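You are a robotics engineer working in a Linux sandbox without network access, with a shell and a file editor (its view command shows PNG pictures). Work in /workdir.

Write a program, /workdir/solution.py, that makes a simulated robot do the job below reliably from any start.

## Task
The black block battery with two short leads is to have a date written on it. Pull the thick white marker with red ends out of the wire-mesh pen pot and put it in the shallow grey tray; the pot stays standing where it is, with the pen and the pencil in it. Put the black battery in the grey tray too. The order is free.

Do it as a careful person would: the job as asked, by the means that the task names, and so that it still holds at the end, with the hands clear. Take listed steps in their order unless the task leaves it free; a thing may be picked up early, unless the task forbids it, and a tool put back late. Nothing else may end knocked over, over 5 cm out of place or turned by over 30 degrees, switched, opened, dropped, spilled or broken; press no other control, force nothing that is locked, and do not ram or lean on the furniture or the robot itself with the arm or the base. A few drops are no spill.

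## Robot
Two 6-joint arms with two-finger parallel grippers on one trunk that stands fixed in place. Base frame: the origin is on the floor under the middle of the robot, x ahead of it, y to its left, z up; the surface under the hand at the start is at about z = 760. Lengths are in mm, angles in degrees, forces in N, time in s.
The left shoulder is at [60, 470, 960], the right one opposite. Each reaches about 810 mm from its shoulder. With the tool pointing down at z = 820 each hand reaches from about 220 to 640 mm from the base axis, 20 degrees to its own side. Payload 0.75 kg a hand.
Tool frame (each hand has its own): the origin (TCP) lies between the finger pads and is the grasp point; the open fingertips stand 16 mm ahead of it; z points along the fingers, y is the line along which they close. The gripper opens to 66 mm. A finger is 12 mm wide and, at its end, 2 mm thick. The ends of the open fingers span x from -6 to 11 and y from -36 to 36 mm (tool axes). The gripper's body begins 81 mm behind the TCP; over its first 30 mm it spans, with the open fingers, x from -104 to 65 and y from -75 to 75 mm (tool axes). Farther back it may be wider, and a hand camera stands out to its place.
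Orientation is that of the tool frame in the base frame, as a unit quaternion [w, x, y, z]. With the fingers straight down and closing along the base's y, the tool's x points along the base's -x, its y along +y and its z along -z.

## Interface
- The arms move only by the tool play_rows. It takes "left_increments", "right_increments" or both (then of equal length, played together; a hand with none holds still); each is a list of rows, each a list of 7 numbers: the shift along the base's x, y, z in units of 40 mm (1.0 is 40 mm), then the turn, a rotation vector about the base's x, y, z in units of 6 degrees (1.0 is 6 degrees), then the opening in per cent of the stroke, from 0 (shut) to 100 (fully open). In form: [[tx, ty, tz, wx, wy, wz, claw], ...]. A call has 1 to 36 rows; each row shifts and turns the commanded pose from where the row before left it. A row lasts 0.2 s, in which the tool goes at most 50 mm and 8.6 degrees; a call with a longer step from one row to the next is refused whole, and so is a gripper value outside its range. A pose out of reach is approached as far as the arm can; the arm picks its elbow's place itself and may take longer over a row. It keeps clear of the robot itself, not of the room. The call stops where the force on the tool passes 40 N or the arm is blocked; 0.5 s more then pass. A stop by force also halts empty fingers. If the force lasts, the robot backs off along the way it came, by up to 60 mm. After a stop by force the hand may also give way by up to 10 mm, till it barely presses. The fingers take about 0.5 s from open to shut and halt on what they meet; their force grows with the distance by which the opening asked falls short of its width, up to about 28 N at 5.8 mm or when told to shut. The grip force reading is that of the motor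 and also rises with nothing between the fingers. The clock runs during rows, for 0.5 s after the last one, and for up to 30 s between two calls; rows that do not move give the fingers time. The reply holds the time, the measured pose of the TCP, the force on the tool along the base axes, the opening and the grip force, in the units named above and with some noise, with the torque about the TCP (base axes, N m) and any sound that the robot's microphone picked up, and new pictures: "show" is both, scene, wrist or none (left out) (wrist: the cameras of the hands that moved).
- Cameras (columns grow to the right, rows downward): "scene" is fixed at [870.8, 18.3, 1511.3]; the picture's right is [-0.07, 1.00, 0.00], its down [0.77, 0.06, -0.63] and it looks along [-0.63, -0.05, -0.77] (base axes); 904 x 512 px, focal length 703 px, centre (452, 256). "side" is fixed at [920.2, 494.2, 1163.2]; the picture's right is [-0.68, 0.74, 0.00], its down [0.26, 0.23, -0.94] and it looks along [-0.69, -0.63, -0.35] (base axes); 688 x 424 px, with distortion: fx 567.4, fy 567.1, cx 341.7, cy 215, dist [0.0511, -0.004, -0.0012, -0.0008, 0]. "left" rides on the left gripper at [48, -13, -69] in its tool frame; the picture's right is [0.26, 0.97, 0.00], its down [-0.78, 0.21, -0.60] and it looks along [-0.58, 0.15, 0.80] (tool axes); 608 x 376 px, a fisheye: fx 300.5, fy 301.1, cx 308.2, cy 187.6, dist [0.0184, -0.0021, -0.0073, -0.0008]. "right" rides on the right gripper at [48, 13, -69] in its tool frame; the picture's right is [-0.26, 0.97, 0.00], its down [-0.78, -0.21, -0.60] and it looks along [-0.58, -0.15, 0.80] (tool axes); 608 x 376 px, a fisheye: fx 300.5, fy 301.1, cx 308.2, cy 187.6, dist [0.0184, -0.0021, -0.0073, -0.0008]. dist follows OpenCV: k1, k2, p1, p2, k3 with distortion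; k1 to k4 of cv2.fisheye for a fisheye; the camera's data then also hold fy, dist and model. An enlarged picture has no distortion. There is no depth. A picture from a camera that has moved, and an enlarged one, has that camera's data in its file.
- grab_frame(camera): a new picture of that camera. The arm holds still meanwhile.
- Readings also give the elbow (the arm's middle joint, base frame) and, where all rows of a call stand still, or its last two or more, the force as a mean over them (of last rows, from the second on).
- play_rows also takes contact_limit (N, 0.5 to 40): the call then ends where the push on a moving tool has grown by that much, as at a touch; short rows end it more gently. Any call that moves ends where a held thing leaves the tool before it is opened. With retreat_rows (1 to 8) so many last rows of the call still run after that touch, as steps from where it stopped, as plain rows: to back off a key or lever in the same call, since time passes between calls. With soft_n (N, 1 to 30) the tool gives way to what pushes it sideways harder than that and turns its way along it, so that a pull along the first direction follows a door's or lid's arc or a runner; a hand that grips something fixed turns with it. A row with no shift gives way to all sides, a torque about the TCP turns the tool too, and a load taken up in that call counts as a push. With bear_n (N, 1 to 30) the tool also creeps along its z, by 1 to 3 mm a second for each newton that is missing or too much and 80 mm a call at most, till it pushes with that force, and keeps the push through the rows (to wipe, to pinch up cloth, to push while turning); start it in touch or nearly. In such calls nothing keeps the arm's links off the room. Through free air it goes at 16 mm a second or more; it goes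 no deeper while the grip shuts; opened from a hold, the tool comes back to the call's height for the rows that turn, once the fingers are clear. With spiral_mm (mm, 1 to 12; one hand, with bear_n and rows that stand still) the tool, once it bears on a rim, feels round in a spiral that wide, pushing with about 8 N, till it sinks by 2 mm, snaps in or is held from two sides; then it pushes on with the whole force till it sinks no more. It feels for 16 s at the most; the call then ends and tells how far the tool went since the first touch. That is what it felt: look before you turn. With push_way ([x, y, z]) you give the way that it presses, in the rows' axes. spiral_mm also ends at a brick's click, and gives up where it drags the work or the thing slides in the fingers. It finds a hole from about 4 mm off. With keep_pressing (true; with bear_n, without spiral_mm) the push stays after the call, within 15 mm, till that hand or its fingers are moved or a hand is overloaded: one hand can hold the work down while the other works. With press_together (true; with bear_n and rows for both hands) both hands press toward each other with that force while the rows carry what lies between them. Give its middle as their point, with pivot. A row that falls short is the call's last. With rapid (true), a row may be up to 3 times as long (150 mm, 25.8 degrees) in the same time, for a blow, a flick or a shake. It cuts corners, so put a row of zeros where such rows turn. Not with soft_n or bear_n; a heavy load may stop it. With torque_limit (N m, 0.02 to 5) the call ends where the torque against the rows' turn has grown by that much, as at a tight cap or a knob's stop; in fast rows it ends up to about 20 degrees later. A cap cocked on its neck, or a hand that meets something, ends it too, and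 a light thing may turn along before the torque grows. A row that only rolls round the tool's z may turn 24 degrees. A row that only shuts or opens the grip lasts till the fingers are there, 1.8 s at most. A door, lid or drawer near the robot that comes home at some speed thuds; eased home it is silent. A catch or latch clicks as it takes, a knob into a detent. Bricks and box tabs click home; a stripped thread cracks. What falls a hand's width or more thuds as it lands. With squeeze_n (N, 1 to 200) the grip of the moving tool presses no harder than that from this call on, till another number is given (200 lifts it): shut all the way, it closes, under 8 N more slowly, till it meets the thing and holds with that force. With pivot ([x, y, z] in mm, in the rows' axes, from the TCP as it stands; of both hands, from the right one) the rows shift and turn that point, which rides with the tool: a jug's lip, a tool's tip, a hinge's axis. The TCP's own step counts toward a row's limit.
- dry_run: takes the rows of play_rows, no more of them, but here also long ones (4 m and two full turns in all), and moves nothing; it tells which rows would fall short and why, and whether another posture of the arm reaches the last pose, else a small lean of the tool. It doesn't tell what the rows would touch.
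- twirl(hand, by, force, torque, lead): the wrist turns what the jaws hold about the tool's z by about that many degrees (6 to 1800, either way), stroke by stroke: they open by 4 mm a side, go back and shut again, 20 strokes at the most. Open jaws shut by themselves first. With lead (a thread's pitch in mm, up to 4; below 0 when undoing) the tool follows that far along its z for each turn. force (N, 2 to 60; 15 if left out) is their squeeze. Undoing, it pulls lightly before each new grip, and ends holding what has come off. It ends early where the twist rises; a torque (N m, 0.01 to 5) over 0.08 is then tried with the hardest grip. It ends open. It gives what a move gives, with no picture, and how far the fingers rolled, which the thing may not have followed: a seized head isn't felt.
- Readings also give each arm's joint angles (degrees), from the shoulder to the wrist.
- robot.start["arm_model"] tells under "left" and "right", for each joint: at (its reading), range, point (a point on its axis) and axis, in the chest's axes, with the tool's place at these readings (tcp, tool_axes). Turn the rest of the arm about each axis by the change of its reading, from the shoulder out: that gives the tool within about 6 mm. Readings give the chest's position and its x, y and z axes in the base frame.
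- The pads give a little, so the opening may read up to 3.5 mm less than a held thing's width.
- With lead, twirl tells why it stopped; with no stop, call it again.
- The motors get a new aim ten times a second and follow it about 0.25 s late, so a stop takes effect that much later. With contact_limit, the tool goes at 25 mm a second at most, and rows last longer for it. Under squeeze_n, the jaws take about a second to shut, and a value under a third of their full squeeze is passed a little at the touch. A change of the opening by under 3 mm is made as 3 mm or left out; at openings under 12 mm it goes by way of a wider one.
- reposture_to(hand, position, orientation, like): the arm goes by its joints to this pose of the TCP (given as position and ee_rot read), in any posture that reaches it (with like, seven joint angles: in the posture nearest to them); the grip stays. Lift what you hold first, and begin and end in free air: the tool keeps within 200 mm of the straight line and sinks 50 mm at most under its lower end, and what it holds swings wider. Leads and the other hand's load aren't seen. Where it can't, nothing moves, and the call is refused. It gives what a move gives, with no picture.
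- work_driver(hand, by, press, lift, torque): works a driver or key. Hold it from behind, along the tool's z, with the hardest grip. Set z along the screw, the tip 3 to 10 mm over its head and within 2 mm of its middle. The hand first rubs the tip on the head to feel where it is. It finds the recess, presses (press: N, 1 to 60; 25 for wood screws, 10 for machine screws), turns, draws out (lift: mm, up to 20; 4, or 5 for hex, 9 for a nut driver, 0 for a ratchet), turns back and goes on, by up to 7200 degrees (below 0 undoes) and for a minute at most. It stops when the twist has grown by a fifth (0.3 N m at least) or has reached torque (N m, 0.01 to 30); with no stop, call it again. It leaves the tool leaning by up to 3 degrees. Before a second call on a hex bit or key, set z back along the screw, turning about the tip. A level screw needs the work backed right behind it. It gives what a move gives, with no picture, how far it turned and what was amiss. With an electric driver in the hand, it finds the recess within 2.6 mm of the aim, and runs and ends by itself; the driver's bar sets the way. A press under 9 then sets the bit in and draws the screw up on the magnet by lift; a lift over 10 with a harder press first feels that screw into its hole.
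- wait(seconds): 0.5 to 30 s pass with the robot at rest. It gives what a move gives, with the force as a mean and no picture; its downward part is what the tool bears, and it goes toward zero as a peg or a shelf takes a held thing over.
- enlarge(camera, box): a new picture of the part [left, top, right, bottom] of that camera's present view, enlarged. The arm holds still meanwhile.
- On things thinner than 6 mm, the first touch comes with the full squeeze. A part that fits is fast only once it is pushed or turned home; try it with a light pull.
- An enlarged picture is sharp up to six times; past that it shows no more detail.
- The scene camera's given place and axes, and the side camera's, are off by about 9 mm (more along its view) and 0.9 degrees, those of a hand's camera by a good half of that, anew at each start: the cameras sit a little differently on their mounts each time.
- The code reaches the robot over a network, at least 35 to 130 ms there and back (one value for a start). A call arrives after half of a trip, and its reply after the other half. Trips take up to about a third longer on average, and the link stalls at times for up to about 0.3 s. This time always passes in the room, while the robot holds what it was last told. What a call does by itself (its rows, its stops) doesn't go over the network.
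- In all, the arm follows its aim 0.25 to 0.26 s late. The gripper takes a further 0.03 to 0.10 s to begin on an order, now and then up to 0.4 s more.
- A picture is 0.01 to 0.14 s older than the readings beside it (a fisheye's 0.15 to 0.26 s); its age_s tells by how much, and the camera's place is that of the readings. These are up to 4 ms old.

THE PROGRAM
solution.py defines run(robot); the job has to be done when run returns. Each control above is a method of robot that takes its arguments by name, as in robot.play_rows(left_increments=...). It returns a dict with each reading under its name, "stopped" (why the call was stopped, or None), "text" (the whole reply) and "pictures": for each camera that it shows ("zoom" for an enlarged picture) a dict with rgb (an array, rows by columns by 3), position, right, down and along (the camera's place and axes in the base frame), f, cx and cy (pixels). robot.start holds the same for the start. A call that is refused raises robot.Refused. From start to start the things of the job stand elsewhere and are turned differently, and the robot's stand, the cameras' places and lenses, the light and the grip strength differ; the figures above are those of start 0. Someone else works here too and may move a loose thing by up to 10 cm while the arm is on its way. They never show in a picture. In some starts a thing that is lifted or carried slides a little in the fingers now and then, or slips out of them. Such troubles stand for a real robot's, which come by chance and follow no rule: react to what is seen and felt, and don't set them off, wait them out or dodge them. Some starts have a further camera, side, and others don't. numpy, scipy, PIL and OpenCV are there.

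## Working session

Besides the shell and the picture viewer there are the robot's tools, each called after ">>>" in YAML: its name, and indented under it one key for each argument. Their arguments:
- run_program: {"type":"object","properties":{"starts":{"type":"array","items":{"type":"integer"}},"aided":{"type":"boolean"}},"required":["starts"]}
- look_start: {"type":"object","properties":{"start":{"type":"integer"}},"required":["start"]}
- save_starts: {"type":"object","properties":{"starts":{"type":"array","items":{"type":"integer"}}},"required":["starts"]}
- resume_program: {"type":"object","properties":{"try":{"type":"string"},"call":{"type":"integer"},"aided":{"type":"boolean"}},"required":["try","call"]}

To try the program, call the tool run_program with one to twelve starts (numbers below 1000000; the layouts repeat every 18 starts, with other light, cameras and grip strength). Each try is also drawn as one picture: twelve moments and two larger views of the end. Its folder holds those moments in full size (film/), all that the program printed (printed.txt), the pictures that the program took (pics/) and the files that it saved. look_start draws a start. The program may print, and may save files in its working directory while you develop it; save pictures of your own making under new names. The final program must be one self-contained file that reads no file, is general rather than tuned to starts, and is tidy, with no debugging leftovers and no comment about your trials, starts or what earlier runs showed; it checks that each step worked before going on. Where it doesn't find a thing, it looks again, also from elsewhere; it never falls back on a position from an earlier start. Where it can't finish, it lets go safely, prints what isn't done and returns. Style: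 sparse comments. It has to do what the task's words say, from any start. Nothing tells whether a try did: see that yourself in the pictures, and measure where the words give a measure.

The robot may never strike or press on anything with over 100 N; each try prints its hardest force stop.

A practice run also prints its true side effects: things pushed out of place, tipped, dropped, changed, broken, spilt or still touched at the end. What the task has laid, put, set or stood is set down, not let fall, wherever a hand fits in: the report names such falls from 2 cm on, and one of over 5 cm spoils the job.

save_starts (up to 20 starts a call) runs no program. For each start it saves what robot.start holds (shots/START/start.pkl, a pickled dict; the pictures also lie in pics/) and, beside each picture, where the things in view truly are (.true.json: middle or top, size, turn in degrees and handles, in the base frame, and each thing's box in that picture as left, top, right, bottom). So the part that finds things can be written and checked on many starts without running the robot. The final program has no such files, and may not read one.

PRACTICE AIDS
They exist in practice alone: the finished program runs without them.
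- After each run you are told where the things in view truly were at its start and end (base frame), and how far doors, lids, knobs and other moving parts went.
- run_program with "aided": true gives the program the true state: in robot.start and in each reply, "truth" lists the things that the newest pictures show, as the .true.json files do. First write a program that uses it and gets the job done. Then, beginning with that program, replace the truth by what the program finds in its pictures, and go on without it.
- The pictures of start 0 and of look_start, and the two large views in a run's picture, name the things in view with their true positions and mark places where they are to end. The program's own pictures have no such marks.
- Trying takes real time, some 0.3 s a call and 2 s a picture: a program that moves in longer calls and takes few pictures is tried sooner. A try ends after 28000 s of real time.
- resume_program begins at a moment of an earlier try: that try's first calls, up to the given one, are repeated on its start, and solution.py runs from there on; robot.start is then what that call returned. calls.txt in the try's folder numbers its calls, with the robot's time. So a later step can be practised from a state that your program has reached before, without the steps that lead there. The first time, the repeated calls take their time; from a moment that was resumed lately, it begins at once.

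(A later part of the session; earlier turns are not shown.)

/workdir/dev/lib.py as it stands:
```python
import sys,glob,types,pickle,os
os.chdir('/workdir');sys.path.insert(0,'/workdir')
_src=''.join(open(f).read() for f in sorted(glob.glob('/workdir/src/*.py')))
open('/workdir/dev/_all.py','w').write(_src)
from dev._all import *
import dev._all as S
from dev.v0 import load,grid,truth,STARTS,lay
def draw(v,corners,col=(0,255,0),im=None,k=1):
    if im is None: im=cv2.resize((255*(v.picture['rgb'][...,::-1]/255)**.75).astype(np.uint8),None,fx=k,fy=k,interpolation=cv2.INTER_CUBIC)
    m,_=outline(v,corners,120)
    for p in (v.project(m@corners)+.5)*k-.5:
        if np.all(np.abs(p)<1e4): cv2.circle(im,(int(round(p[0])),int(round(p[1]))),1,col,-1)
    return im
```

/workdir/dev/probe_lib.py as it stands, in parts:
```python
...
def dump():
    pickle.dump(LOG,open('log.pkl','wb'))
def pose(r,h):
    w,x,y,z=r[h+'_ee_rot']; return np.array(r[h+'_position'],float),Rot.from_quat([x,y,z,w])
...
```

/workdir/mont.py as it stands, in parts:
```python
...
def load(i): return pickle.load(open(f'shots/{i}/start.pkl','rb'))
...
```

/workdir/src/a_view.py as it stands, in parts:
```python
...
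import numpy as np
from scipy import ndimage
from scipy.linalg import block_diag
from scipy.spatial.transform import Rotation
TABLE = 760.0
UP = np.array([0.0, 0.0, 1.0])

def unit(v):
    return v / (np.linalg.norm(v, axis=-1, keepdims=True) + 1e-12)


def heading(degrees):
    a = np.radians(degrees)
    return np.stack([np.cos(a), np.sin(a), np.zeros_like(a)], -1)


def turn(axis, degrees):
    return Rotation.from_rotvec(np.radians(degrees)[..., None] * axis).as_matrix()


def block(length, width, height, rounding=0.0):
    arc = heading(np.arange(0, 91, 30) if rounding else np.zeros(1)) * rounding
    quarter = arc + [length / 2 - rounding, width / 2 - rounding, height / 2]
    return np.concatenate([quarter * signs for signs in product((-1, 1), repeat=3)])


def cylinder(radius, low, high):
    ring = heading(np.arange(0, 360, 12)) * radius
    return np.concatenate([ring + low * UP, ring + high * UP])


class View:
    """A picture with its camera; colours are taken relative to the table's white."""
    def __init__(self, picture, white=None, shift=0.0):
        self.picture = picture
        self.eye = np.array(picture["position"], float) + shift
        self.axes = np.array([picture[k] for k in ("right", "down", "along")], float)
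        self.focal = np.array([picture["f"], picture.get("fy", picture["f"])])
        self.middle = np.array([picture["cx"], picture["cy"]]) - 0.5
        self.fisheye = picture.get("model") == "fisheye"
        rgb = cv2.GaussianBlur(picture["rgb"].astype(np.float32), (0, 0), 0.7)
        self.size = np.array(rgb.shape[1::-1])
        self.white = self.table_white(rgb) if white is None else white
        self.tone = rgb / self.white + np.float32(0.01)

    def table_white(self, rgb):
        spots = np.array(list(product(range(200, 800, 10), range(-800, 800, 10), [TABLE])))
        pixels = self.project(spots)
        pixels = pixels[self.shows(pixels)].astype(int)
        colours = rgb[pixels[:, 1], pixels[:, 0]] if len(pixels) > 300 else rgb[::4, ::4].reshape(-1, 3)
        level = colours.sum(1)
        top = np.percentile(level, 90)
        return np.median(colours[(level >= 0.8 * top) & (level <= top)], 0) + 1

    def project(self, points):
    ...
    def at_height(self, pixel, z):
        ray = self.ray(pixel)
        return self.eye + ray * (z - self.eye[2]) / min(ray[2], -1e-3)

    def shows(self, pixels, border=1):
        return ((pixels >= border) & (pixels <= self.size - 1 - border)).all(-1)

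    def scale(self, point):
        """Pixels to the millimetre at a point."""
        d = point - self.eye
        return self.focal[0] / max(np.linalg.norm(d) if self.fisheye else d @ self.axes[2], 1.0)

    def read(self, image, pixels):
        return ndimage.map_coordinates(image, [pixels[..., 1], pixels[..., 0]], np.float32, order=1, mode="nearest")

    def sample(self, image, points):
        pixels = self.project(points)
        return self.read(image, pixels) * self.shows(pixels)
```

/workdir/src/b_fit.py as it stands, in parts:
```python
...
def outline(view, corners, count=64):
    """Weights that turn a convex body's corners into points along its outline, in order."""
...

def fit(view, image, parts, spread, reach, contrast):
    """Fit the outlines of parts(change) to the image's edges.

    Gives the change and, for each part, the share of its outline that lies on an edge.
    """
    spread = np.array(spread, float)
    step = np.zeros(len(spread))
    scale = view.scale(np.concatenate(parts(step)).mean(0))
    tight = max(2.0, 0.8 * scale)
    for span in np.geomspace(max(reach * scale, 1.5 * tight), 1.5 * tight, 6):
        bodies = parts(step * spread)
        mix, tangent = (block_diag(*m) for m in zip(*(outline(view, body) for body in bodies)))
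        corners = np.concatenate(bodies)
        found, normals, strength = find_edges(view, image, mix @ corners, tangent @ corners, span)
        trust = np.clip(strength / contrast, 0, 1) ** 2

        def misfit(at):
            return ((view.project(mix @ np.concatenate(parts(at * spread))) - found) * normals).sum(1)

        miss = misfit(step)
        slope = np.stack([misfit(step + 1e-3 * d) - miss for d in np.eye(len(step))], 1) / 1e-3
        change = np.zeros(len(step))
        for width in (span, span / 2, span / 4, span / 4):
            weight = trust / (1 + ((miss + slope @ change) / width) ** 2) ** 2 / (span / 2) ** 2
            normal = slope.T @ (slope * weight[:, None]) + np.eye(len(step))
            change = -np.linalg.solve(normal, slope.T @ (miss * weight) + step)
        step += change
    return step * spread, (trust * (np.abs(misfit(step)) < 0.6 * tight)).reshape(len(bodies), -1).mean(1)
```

```bash
cd /workdir; python - <<'E'
import re
p='src/a_view.py';s=open(p).read()
s=s.replace('''def block(length''','''def pose(centre=(0, 0, 0), axes=np.eye(3)):
    centre, axes = np.asarray(centre, float), np.asarray(axes, float)
    matrix = np.zeros(np.broadcast_shapes(centre.shape[:-1], axes.shape[:-2]) + (4, 4))
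    matrix[..., :3, :3], matrix[..., :3, 3], matrix[..., 3, 3] = axes, centre, 1
    return matrix


def apply(poses, points):
    return points @ np.swapaxes(poses[..., :3, :3], -1, -2) + poses[..., None, :3, 3]


def grid(*ranges):
    return np.array(list(product(*ranges)), float)


def block(length''')
s=s.replace('np.array(list(product(range(200, 800, 10), range(-800, 800, 10), [TABLE])))','grid(range(200, 800, 10), range(-800, 800, 10), [TABLE])')
s=s.replace('''        self.white = self.table''','''        self.free = np.ones(rgb.shape[:2], bool)
        self.white = self.table''')
s=s.replace('''        return ((pixels >= border) & (pixels <= self.size - 1 - border)).all(-1)
''','''        inside = np.clip(pixels, border, self.size - 1 - border)
        return (inside == pixels).all(-1) & self.free[inside[..., 1].astype(int), inside[..., 0].astype(int)]

    def area(self, corners):
        """The pixels that a convex body covers."""
        rim = self.project(outline(self, corners)[0] @ corners).clip(-5000, 5000)
        return cv2.fillPoly(np.zeros(self.free.shape, np.uint8), [rim.round().astype(np.int32)], 1) > 0
''')
s=s.replace('''from scipy import ndimage
''','''from numpy.linalg import inv, norm
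from scipy import ndimage
''').replace('np.linalg.norm','norm')
s=s.replace('''UP = np.array([0.0, 0.0, 1.0])''','''AHEAD, LEFT, UP = np.eye(3)''')
open(p,'w').write(s)
p='src/b_fit.py';s=open(p).read().replace('np.linalg.norm','norm')
s=s.replace('''def fit(view, image, parts, spread, reach, contrast):
    """Fit the outlines of parts(change) to the image's edges.

    Gives the change and, for each part, the share of its outline that lies on an edge.
    """''','''def fit(view, image, parts, spread, reach, contrast, least_seen=1.0):
    """Fit the outlines of parts(change) to the image's edges.

    Gives the change and, for each part, the share of its visible outline that lies on an edge.
    """''')
s=s.replace('''    return step * spread, (trust * (np.abs(misfit(step)) < 0.6 * tight)).reshape(len(bodies), -1).mean(1)
''','''    met = (trust * (np.abs(misfit(step)) < 0.6 * tight)).reshape(len(bodies), -1).mean(1)
    seen = view.shows(view.project(mix @ corners), 3).reshape(len(bodies), -1).mean(1)
    return step * spread, np.minimum(met / np.maximum(seen, least_seen), 1)
''')
open(p,'w').write(s)
E
cat > src/c_find.py <<'E'


def rod(radius, start, end):
    return cylinder(radius, start, end)[:, [2, 0, 1]]


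@dataclass(frozen=True, eq=False)
class Kind:
    """A thing's size and the convex parts that stand out in a View's channel; x is its long axis."""
    name: str
    size: tuple
    parts: list
    channel: str
    contrast: float
    sure: float


BATTERY = Kind("battery", (42, 20.5, 20), [block(42, 20.5, 20)], "dark", 0.15, 0.55)
MARKER = Kind("marker", (135, 18, 18), [rod(9, -67.5, -27), rod(8.5, 59.5, 67.5)], "red", 0.15, 0.4)
TRAY = Kind("tray", (200, 150, 25), [block(200, 150, 25, 12)], "dark", 0.06, 0.35)
POT = Kind("pot", (80, 80, 98), [cylinder(39.5, -49, 49)], "dark", 0.05, 0.6)
TRAY_FLOOR = (97, 72)
FLOOR = TABLE + 4
POT_RIM = TABLE + POT.size[2]
POT_ROOM = 29


@dataclass(frozen=True, eq=False)
class Thing:
    kind: Kind
    pose: np.ndarray
    score: float = 0.0

    @property
    def centre(self):
        return self.pose[:3, 3]

    @property
    def axis(self):
        return self.pose[:3, 0]

    @property
    def upright(self):
        return abs(self.axis[2]) > 0.6

    def moved(self, shift, swing=(0, 0, 0)):
        axes = Rotation.from_rotvec(swing, degrees=True).as_matrix() @ self.pose[:3, :3]
        return replace(self, pose=pose(self.centre + shift, axes))

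    def scored(self, factor):
        return replace(self, score=float(self.score * factor))

    def fitted(self, view, reach, spread=(20, 20, 0.1, 0.1, 0.1, 15), least_seen=1.0):
        kind = self.kind

        def parts(change):
            moved = self.moved(change[:3], change[3:])
            return [apply(moved.pose, part) for part in kind.parts]

        change, support = fit(view, getattr(view, kind.channel), parts, spread, reach, kind.contrast, least_seen)
        return replace(self.moved(change[:3], change[3:]), score=float(support.max() + support.mean()) / 2)

    def area(self, view, grow=0):
        corners = np.concatenate(self.kind.parts) * (1 + 2 * grow / np.array(self.kind.size))
        return view.area(apply(self.pose, corners)) & view.free


def mean(values):
    return values.mean() if values.size else 0.0


def best(things):
    return max(things, key=lambda thing: thing.score, default=None)


def apart(a, b):
    return norm((a - b)[..., :2], axis=-1)


def standing(kind, spot, yaw=0.0):
    return Thing(kind, pose([spot[0], spot[1], TABLE + kind.size[2] / 2], turn(UP, yaw)))


CELL = 4
PLAN = grid(range(-100, 900, CELL), range(-1250, 1250, CELL), [0]).reshape(1000 // CELL, -1, 3)
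STENCIL = grid(*[range(-140, 141, CELL)] * 2, [0]).reshape(280 // CELL + 1, -1, 3)


def from_above(view, image, z):
    pixels = view.project(PLAN + z * UP).clip(-9, 9999).astype(np.float32)
    return cv2.remap(np.float32(image & view.free), pixels, None, cv2.INTER_LINEAR)


def share(plan, stencil):
    return cv2.filter2D(plan, -1, np.float32(stencil / stencil.sum()), borderType=cv2.BORDER_CONSTANT)


def peaks(score, least, count=3):
    cells = np.argwhere((score == ndimage.maximum_filter(score, 21)) & (score > least))
    return sorted(map(tuple, cells), key=lambda cell: -score[cell])[:count]


def spots(view, mask, smallest, largest):
    """Places just over the table, within an arm's reach, of the mask's blobs of this many square millimetres."""
    mask = ndimage.binary_opening(mask & view.free, np.ones((3, 3)))
    _, _, stats, middles = cv2.connectedComponentsWithStats(mask.astype(np.uint8))
    for middle, area in zip(middles[1:], stats[1:, cv2.CC_STAT_AREA]):
        spot = view.at_height(middle, TABLE + 10)
        near = spot[0] > -100 and np.hypot(spot[0] - 60, abs(spot[1]) - 470) < 850
        if near and smallest < area / view.scale(spot) ** 2 < largest:
            yield spot


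def tray_grey(view):
    return (view.bluish > 0.05) & (view.bluish < 0.3) & (view.level > 0.3) & (view.level < 1.05)


def judged_tray(view, tray, reach=20, **how):
    tray = tray.fitted(view, reach, **how)
    return tray.scored(min(1.0, 2 * mean(tray_grey(view)[tray.area(view, -10)])))


def find_trays(view):
    grey = from_above(view, tray_grey(view), TABLE + 12)
    yaws, scores = np.arange(0.0, 180, 10), []
    for yaw in yaws:
        beyond = (np.abs(STENCIL @ turn(UP, yaw))[..., :2] - (100, 75)).max(-1)
        scores.append(share(grey, beyond < 0) - 0.7 * share(grey, (beyond > 10) & (beyond < 25)))
    yaw = yaws[np.argmax(scores, 0)]
    return [judged_tray(view, standing(TRAY, PLAN[cell], yaw[cell]), spread=(20, 20, 8, 0.5, 0.5, 15))
            for cell in peaks(np.max(scores, 0), 0.3)]


def judged_pot(view, pot, reach=12):
    pot = pot.fitted(view, reach)
    upper, level = pot.moved(25 * UP).area(view), view.level[pot.area(view, -4)]
    sticks = sum(min(1.0, (colour[upper] > 0.15).sum() / view.scale(pot.centre) ** 2 / 60)
                 for colour in (view.yellow, view.blue))
    return pot.scored((0.3 + 0.35 * sticks) * min(1.0, 1.5 * mean((level > 0.2) & (level < 0.85))))


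def find_pots(view):
    soft = cv2.GaussianBlur(view.level, (0, 0), 1.5)
    grey, bare = (soft > 0.2) & (soft < 0.8) & ~((view.bluish > 0.08) & tray_grey(view)), soft > 0.8
    radius = norm(STENCIL, axis=-1)
    score = sum(share(from_above(view, grey, TABLE + z), radius < 36) for z in (5, 45, 90)) / 3
    score += 0.7 * share(from_above(view, bare, TABLE + 10), (radius > 46) & (radius < 58))
    for colour in (view.yellow, view.blue):
        score += 0.15 * np.minimum(1, 40 * share(from_above(view, colour > 0.15, TABLE + 100), radius < 48))
    return [judged_pot(view, standing(POT, PLAN[cell])) for cell in peaks(score, 0.7, 4)]


def judged_battery(view, battery, reach=5, **how):
    battery = battery.fitted(view, reach, **how)
    black = (view.level < 0.5) & (np.maximum(view.red, view.blue) < 0.3) & (view.tone[..., 1] < 1.3 * view.level + 0.03)
    body, around = battery.area(view, -2), battery.area(view, 12) & ~battery.area(view, 3)
    alone = mean(view.level[around] > 1.6 * mean(view.level[body]) + 0.05)
    return battery.scored(mean(black[body]) ** 2 * np.clip((alone - 0.4) / 0.35, 0, 1))


def battery_at(view, spot, **how):
    flat = [standing(BATTERY, spot, yaw) for yaw in np.arange(0.0, 180, 15)]
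    higher = view.at_height(view.project(flat[0].centre), TABLE + BATTERY.size[0] / 2)
    on_end = [Thing(BATTERY, pose(higher, turn(UP, yaw)[:, [2, 0, 1]])) for yaw in np.arange(0.0, 90, 15)]
    guesses = [min(group, key=lambda guess: mean(view.level[guess.area(view)])) for group in (flat, on_end)]
    return best(judged_battery(view, guess, **how) for guess in guesses)


def find_batteries(view, **how):
    found = []
    for limit in (0.25, 0.45):
        for spot in spots(view, view.level < limit, 400, 2200):
            if not any(other.score > 0.6 and apart(other.centre, spot) < 15 for other in found):
                found.append(battery_at(view, spot, **how))
    return found


def likeliest_marker(view, feet, ways, odds=1.0):
    """Of the markers that run from these feet along these ways, the one whose red ends the picture shows best."""
    red = cv2.GaussianBlur(view.red.clip(0, 0.6), (0, 0), 3 * view.scale(feet.mean(0)))
    cap, plug, rest = (np.mean([view.sample(red, feet + step * ways) for step in steps], 0)
                       for steps in ((8, 20, 32), (131,), (-14, 54, 80, 112, 147)))
    pick = np.argmax(odds * np.sqrt(cap * plug + 1e-4) * (1 - rest))
    way = ways[pick]
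    across = unit(np.cross(UP, way + 1e-3 * AHEAD))
    axes = np.stack([way, unit(np.cross(np.cross(way, across), way)), unit(np.cross(way, across))], 1)
    return Thing(MARKER, pose(feet[pick] + MARKER.size[0] / 2 * way, axes))


def judged_marker(view, marker, reach=5, **how):
    marker = marker.fitted(view, reach, **how)
    barrel = apply(marker.pose, grid(range(20, 50, 3), [-3, 0, 3], [-3, 0, 3]))
    return marker.scored(1 - mean(view.sample(view.red, barrel) > 0.25))


def marker_in_pot(view, pot):
    """The marker stands free on the pot's floor, or leans on its rim."""
    places = grid(*[range(-30, 31, 4)] * 2, [0])
    places = places[norm(places, axis=1) <= POT_ROOM]
    rests = POT_ROOM * heading(np.arange(0, 360, 10)) + (POT_RIM - FLOOR) * UP
    ways = np.concatenate([np.tile(UP, (len(places), 1)), unit(rests[:, None] - places).reshape(-1, 3)])
    feet = np.tile(places, (len(rests) + 1, 1)) + [*pot.centre[:2], FLOOR]
    guess = likeliest_marker(view, feet, ways, np.where(ways[:, 2] == 1, 1.15, 1))
    return judged_marker(view, guess, spread=(4, 4, 2, 0.1, 0.1, 0.1))


def lying_marker(view, cap, **how):
    """A marker with its cap about here."""
    ways = np.repeat(heading(np.arange(0, 360, 3)), 3, 0)
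    feet = cap - np.tile([14, 20, 26], len(ways) // 3)[:, None] * ways
    return judged_marker(view, likeliest_marker(view, feet, ways), **{"spread": (10, 10, 4, 3, 3, 6), **how})


def find_lying_markers(view, **how):
    return [lying_marker(view, cap, **how) for cap in spots(view, view.red > 0.25, 180, 1300)]
E
cat > dev/e1.py <<'E'
from lib import *
import time
from multiprocessing import Pool
cv2.setNumThreads(1)
def tbat(T):
    t=T['torch battery'];return np.array(t['centre'])+turn(UP,t['yaw'])@[-8,-5,0]
def inpot(v):
    p=best(find_pots(v))
    return [marker_in_pot(v,p)] if p and p.score>.5 else []
NAMES=['tray','pot','bat','mark','lying']
def job(i):
    s=load(i);T=lay(i);out=[]
    for c in ['scene','side']:
        v=View(s['pictures'][c])
        for n,f,tc,ty in [('tray',find_trays,T['parts tray']['centre'],T['parts tray']['yaw']),('pot',find_pots,T['pen pot']['centre'],None),('bat',find_batteries,tbat(T),T['torch battery']['yaw']),('mark',inpot,T['marker pen']['centre'],None),('lying',find_lying_markers,np.zeros(3),None)]:
            if len(sys.argv)>1 and n not in sys.argv[1:]: continue
            t0=time.time();r=f(v);dt=time.time()-t0
            lim=45 if c=='scene' else 70
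            good=[x for x in r if np.linalg.norm((x.centre-tc)[:2])<lim];bad=[x for x in r if not any(x is g for g in good)]
            g=best(good);b=best(bad)
            ye=0 if g is None or ty is None else (np.degrees(np.arctan2(g.axis[1],g.axis[0]))-ty+90)%180-90
            if n=='mark' and g: ye=np.degrees(np.arccos(min(1,g.axis[2])))
            out.append((i,c,n,g.score if g else 0,b.score if b else 0,(g.centre-tc)[:2] if g else np.full(2,np.nan),ye,b.centre.round() if b else None,dt,g and g.pose,b and b.pose))
    return out
if __name__=='__main__':
    R=sum(Pool(2).map(job,STARTS),[]);pickle.dump(R,open('dev/e1.pkl','wb'))
    for n in NAMES:
        for c in ['scene','side']:
            r=[x for x in R if x[1]==c and x[2]==n]
            if not r: continue
            P=lambda a,q=[0,2,10,50,90,98,100]:np.nanpercentile(a,q).round(2)
            print(n,c,'good',P([x[3] for x in r]),'bad',P([x[4] for x in r],[50,90,98,100]),'err',P([np.linalg.norm(x[5]) for x in r],[50,90,100]),'yaw',P([abs(x[6]) for x in r],[50,90,100]),'t',P([x[8] for x in r],[50,100]))
            print('   ',[(x[0],round(float(x[3]),2),round(float(x[4]),2),round(x[6])) for x in r if ((x[3]<x[4]+.15 or x[3]<.35 or abs(x[6])>8) if n!='lying' else x[4]>.5)][:25])
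E
cd dev; time OMP_NUM_THREADS=1 python e1.py 2>&1 | grep -v Warn
```

```text
  return _nanquantile_unchecked(
tray scene good [0.   0.41 0.56 0.79 0.95 0.98 1.  ] bad [0.   0.02 0.19 0.23] err [14.2  24.22 37.37] yaw [0.47 1.15 3.58] t [0.22 0.26]
    [(76, 0.0, 0.0, 0), (153, 0.3, 0.0, -2)]
tray side good [0.21 0.33 0.48 0.85 0.95 0.98 1.  ] bad [0.   0.26 0.35 0.37] err [17.11 30.89 47.87] yaw [ 0.51 67.02 89.87] t [0.22 0.25]
    [(8, 0.31, 0.0, -21), (18, 0.49, 0.31, 90), (19, 0.41, 0.0, -89), (20, 0.29, 0.0, -70), (27, 0.48, 0.0, 90), (36, 0.41, 0.0, -87), (41, 0.36, 0.37, -89), (56, 0.43, 0.29, 89), (61, 0.51, 0.0, 87), (82, 0.21, 0.0, 66), (84, 0.42, 0.0, -90), (99, 0.35, 0.0, 71), (100, 0.45, 0.0, -88), (102, 0.43, 0.0, 89)]
pot scene good [0.33 0.53 0.65 0.81 0.92 0.95 0.97] bad [0.11 0.31 0.44 0.48] err [11.83 21.84 37.78] yaw [0. 0. 0.] t [0.12 0.16]
    [(11, 0.33, 0.12, 0)]
pot side good [0.   0.4  0.54 0.75 0.91 0.96 0.98] bad [0.09 0.37 0.44 0.46] err [10.41 22.16 40.04] yaw [0. 0. 0.] t [0.14 0.18]
    [(14, 0.54, 0.41, 0), (20, 0.0, 0.26, 0), (29, 0.44, 0.46, 0), (76, 0.34, 0.24, 0), (97, 0.48, 0.41, 0)]
bat scene good [0.11 0.36 0.69 0.94 1.   1.   1.  ] bad [0.41 0.69 0.76 0.79] err [12.6  24.57 42.  ] yaw [ 0.75  2.45 80.68] t [0.24 0.5 ]
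    [(2, 0.66, 0.61, 1), (8, 0.77, 0.57, 48), (44, 0.82, 0.68, 0), (48, 0.74, 0.69, 1), (62, 0.72, 0.65, 1), (69, 0.11, 0.23, 31), (76, 0.89, 0.17, 67), (86, 0.75, 0.6, 1), (87, 0.12, 0.65, -27), (89, 0.27, 0.22, 31), (96, 0.61, 0.58, 72), (107, 0.78, 0.7, -1), (117, 0.88, 0.79, 5), (153, 0.6, 0.57, 3), (189, 0.79, 0.25, 81)]
bat side good [0.   0.   0.69 0.94 1.   1.   1.  ] bad [0.55 0.77 0.92 1.  ] err [12.29 27.13 51.78] yaw [ 1.26 13.87 45.78] t [0.24 0.48]
    [(3, 0.71, 0.67, 0), (9, 0.92, 0.58, 11), (14, 0.71, 0.32, 16), (18, 0.94, 0.8, 1), (20, 0.89, 0.62, -22), (26, 0.86, 0.73, 3), (32, 0.71, 0.6, 39), (34, 0.42, 0.38, 46), (39, 0.84, 0.79, 0), (40, 0.71, 0.79, 12), (41, 0.84, 0.9, 1), (43, 0.83, 0.7, 0), (44, 0.67, 0.72, 0), (47, 0.89, 0.4, -10), (56, 0.92, 0.67, 17), (57, 0.65, 0.7, 41), (58, 0.67, 0.7, -1), (63, 0.7, 0.56, 17), (65, 0.91, 0.76, 0), (66, 0.65, 0.77, 0), (69, 0.84, 0.74, 4), (70, 0.43, 0.25, 44), (73, 0.88, 0.93, 0), (76, 0.57, 0.77, 35), (78, 0.87, 0.77, 13)]
mark scene good [0.   0.58 0.69 0.81 0.9  0.93 0.93] bad [0. 0. 0. 0.] err [11.37 21.55 32.6 ] yaw [1.000e-02 4.000e-02 2.145e+01] t [0.14 0.17]
    [(6, 0.58, 0.0, 21), (11, 0.0, 0.0, 0), (36, 0.0, 0.0, 0)]
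mark side good [0.   0.   0.66 0.88 0.98 1.   1.  ] bad [0. 0. 0. 0.] err [12.5  25.32 57.02] yaw [0.01 0.02 2.42] t [0.16 0.2 ]
    [(20, 0.0, 0.0, 0), (29, 0.0, 0.0, 0), (33, 0.0, 0.0, 0), (41, 0.0, 0.0, 0), (52, 0.0, 0.0, 0), (76, 0.0, 0.0, 0), (92, 0.0, 0.0, 0), (97, 0.0, 0.0, 0), (500001, 0.0, 0.0, 0)]
lying scene good [0. 0. 0. 0. 0. 0. 0.] bad [0.56 0.75 0.87 0.91] err [nan nan nan] yaw [0. 0. 0.] t [0.05 0.11]
    [(2, 0.0, 0.55, 0), (3, 0.0, 0.7, 0), (4, 0.0, 0.55, 0), (5, 0.0, 0.53, 0), (6, 0.0, 0.59, 0), (7, 0.0, 0.58, 0), (8, 0.0, 0.78, 0), (9, 0.0, 0.7, 0), (10, 0.0, 0.69, 0), (11, 0.0, 0.54, 0), (13, 0.0, 0.66, 0), (15, 0.0, 0.56, 0), (16, 0.0, 0.62, 0), (17, 0.0, 0.65, 0), (21, 0.0, 0.68, 0), (23, 0.0, 0.59, 0), (24, 0.0, 0.66, 0), (25, 0.0, 0.69, 0), (26, 0.0, 0.57, 0), (27, 0.0, 0.65, 0), (29, 0.0, 0.69, 0), (30, 0.0, 0.68, 0), (31, 0.0, 0.54, 0), (33, 0.0, 0.77, 0), (35, 0.0, 0.72, 0)]
lying side good [0.  0.  0.  0.  0.  0.  0.6] bad [0.58 0.71 0.77 0.86] err [29.93 36.83 38.55] yaw [0. 0. 0.] t [0.06 0.1 ]
    [(1, 0.0, 0.66, 0), (2, 0.0, 0.58, 0), (3, 0.0, 0.63, 0), (4, 0.0, 0.66, 0), (6, 0.0, 0.64, 0), (7, 0.0, 0.51, 0), (8, 0.0, 0.62, 0), (9, 0.0, 0.66, 0), (10, 0.0, 0.68, 0), (11, 0.0, 0.57, 0), (13, 0.0, 0.57, 0), (14, 0.0, 0.59, 0), (16, 0.0, 0.77, 0), (17, 0.0, 0.66, 0), (18, 0.0, 0.52, 0), (19, 0.0, 0.66, 0), (20, 0.0, 0.67, 0), (22, 0.0, 0.62, 0), (23, 0.0, 0.65, 0), (26, 0.0, 0.65, 0), (27, 0.0, 0.59, 0), (28, 0.0, 0.61, 0), (29, 0.0, 0.6, 0), (30, 0.0, 0.73, 0), (31, 0.0, 0.65, 0)]
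real	1m35.954s
user	3m7.995s
sys	0m1.200s
```

```bash
cd /workdir; cat > dev/s1.py <<'E'
from lib import *
def crop(v,th,rad,n=220,txt='',others=()):
    u=v.project(th.centre);r=rad*v.scale(th.centre);k=n/2/r
    M=np.array([[1/k,0,u[0]-r],[0,1/k,u[1]-r]])
    im=cv2.warpAffine(np.uint8(255*np.clip(v.picture['rgb']/v.white.mean()*.8,0,1)**.8)[...,::-1].copy(),M,(n,n),flags=cv2.INTER_CUBIC|cv2.WARP_INVERSE_MAP)
    for t in (th,*others):
      for part in t.kind.parts:
        c=apply(t.pose,part);m,_=outline(v,c,30)
        for p in (v.project(m@c)-(u-r))*k: cv2.circle(im,(int(round(p[0])),int(round(p[1]))),1,(0,255,0),-1)
    cv2.putText(im,txt,(2,12),0,.42,(0,0,255));return im
if __name__=='__main__':
    R=pickle.load(open('dev/e1.pkl','rb'));ims=[]
    for n,K,rad in (('bat',BATTERY,60),('lying',MARKER,100)):
      for c in ('scene','side'):
        r=sorted([x for x in R if x[1]==c and x[2]==n],key=lambda x:-x[4])[:18:2]
        for x in r: ims.append(crop(View(load(x[0])['pictures'][c]),Thing(K,x[10]),rad,txt=f'{x[0]}{c} {x[4]:.2f} {x[7][:2]}'))
    for i,n,K in [(6,'mark',MARKER),(11,'pot',POT),(36,'pot',POT),(8,'bat',BATTERY),(76,'bat',BATTERY),(96,'bat',BATTERY),(189,'bat',BATTERY),(2,'bat',BATTERY),(153,'bat',BATTERY)]:
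        x=[x for x in R if x[:3]==(i,'scene',n)][0];ims.append(crop(View(load(i)['pictures']['scene']),Thing(K,x[9]),K.size[0],txt=f'{i} {x[3]:.2f}'))
    cv2.imwrite('v/a.png',grid_(ims,9))
E
sed -i 's/from dev.v0 import load,grid,truth/from dev.v0 import grid as grid_\nfrom dev.v0 import load,truth/' dev/lib.py; cd dev; python s1.py
```

```text
(no output)
```

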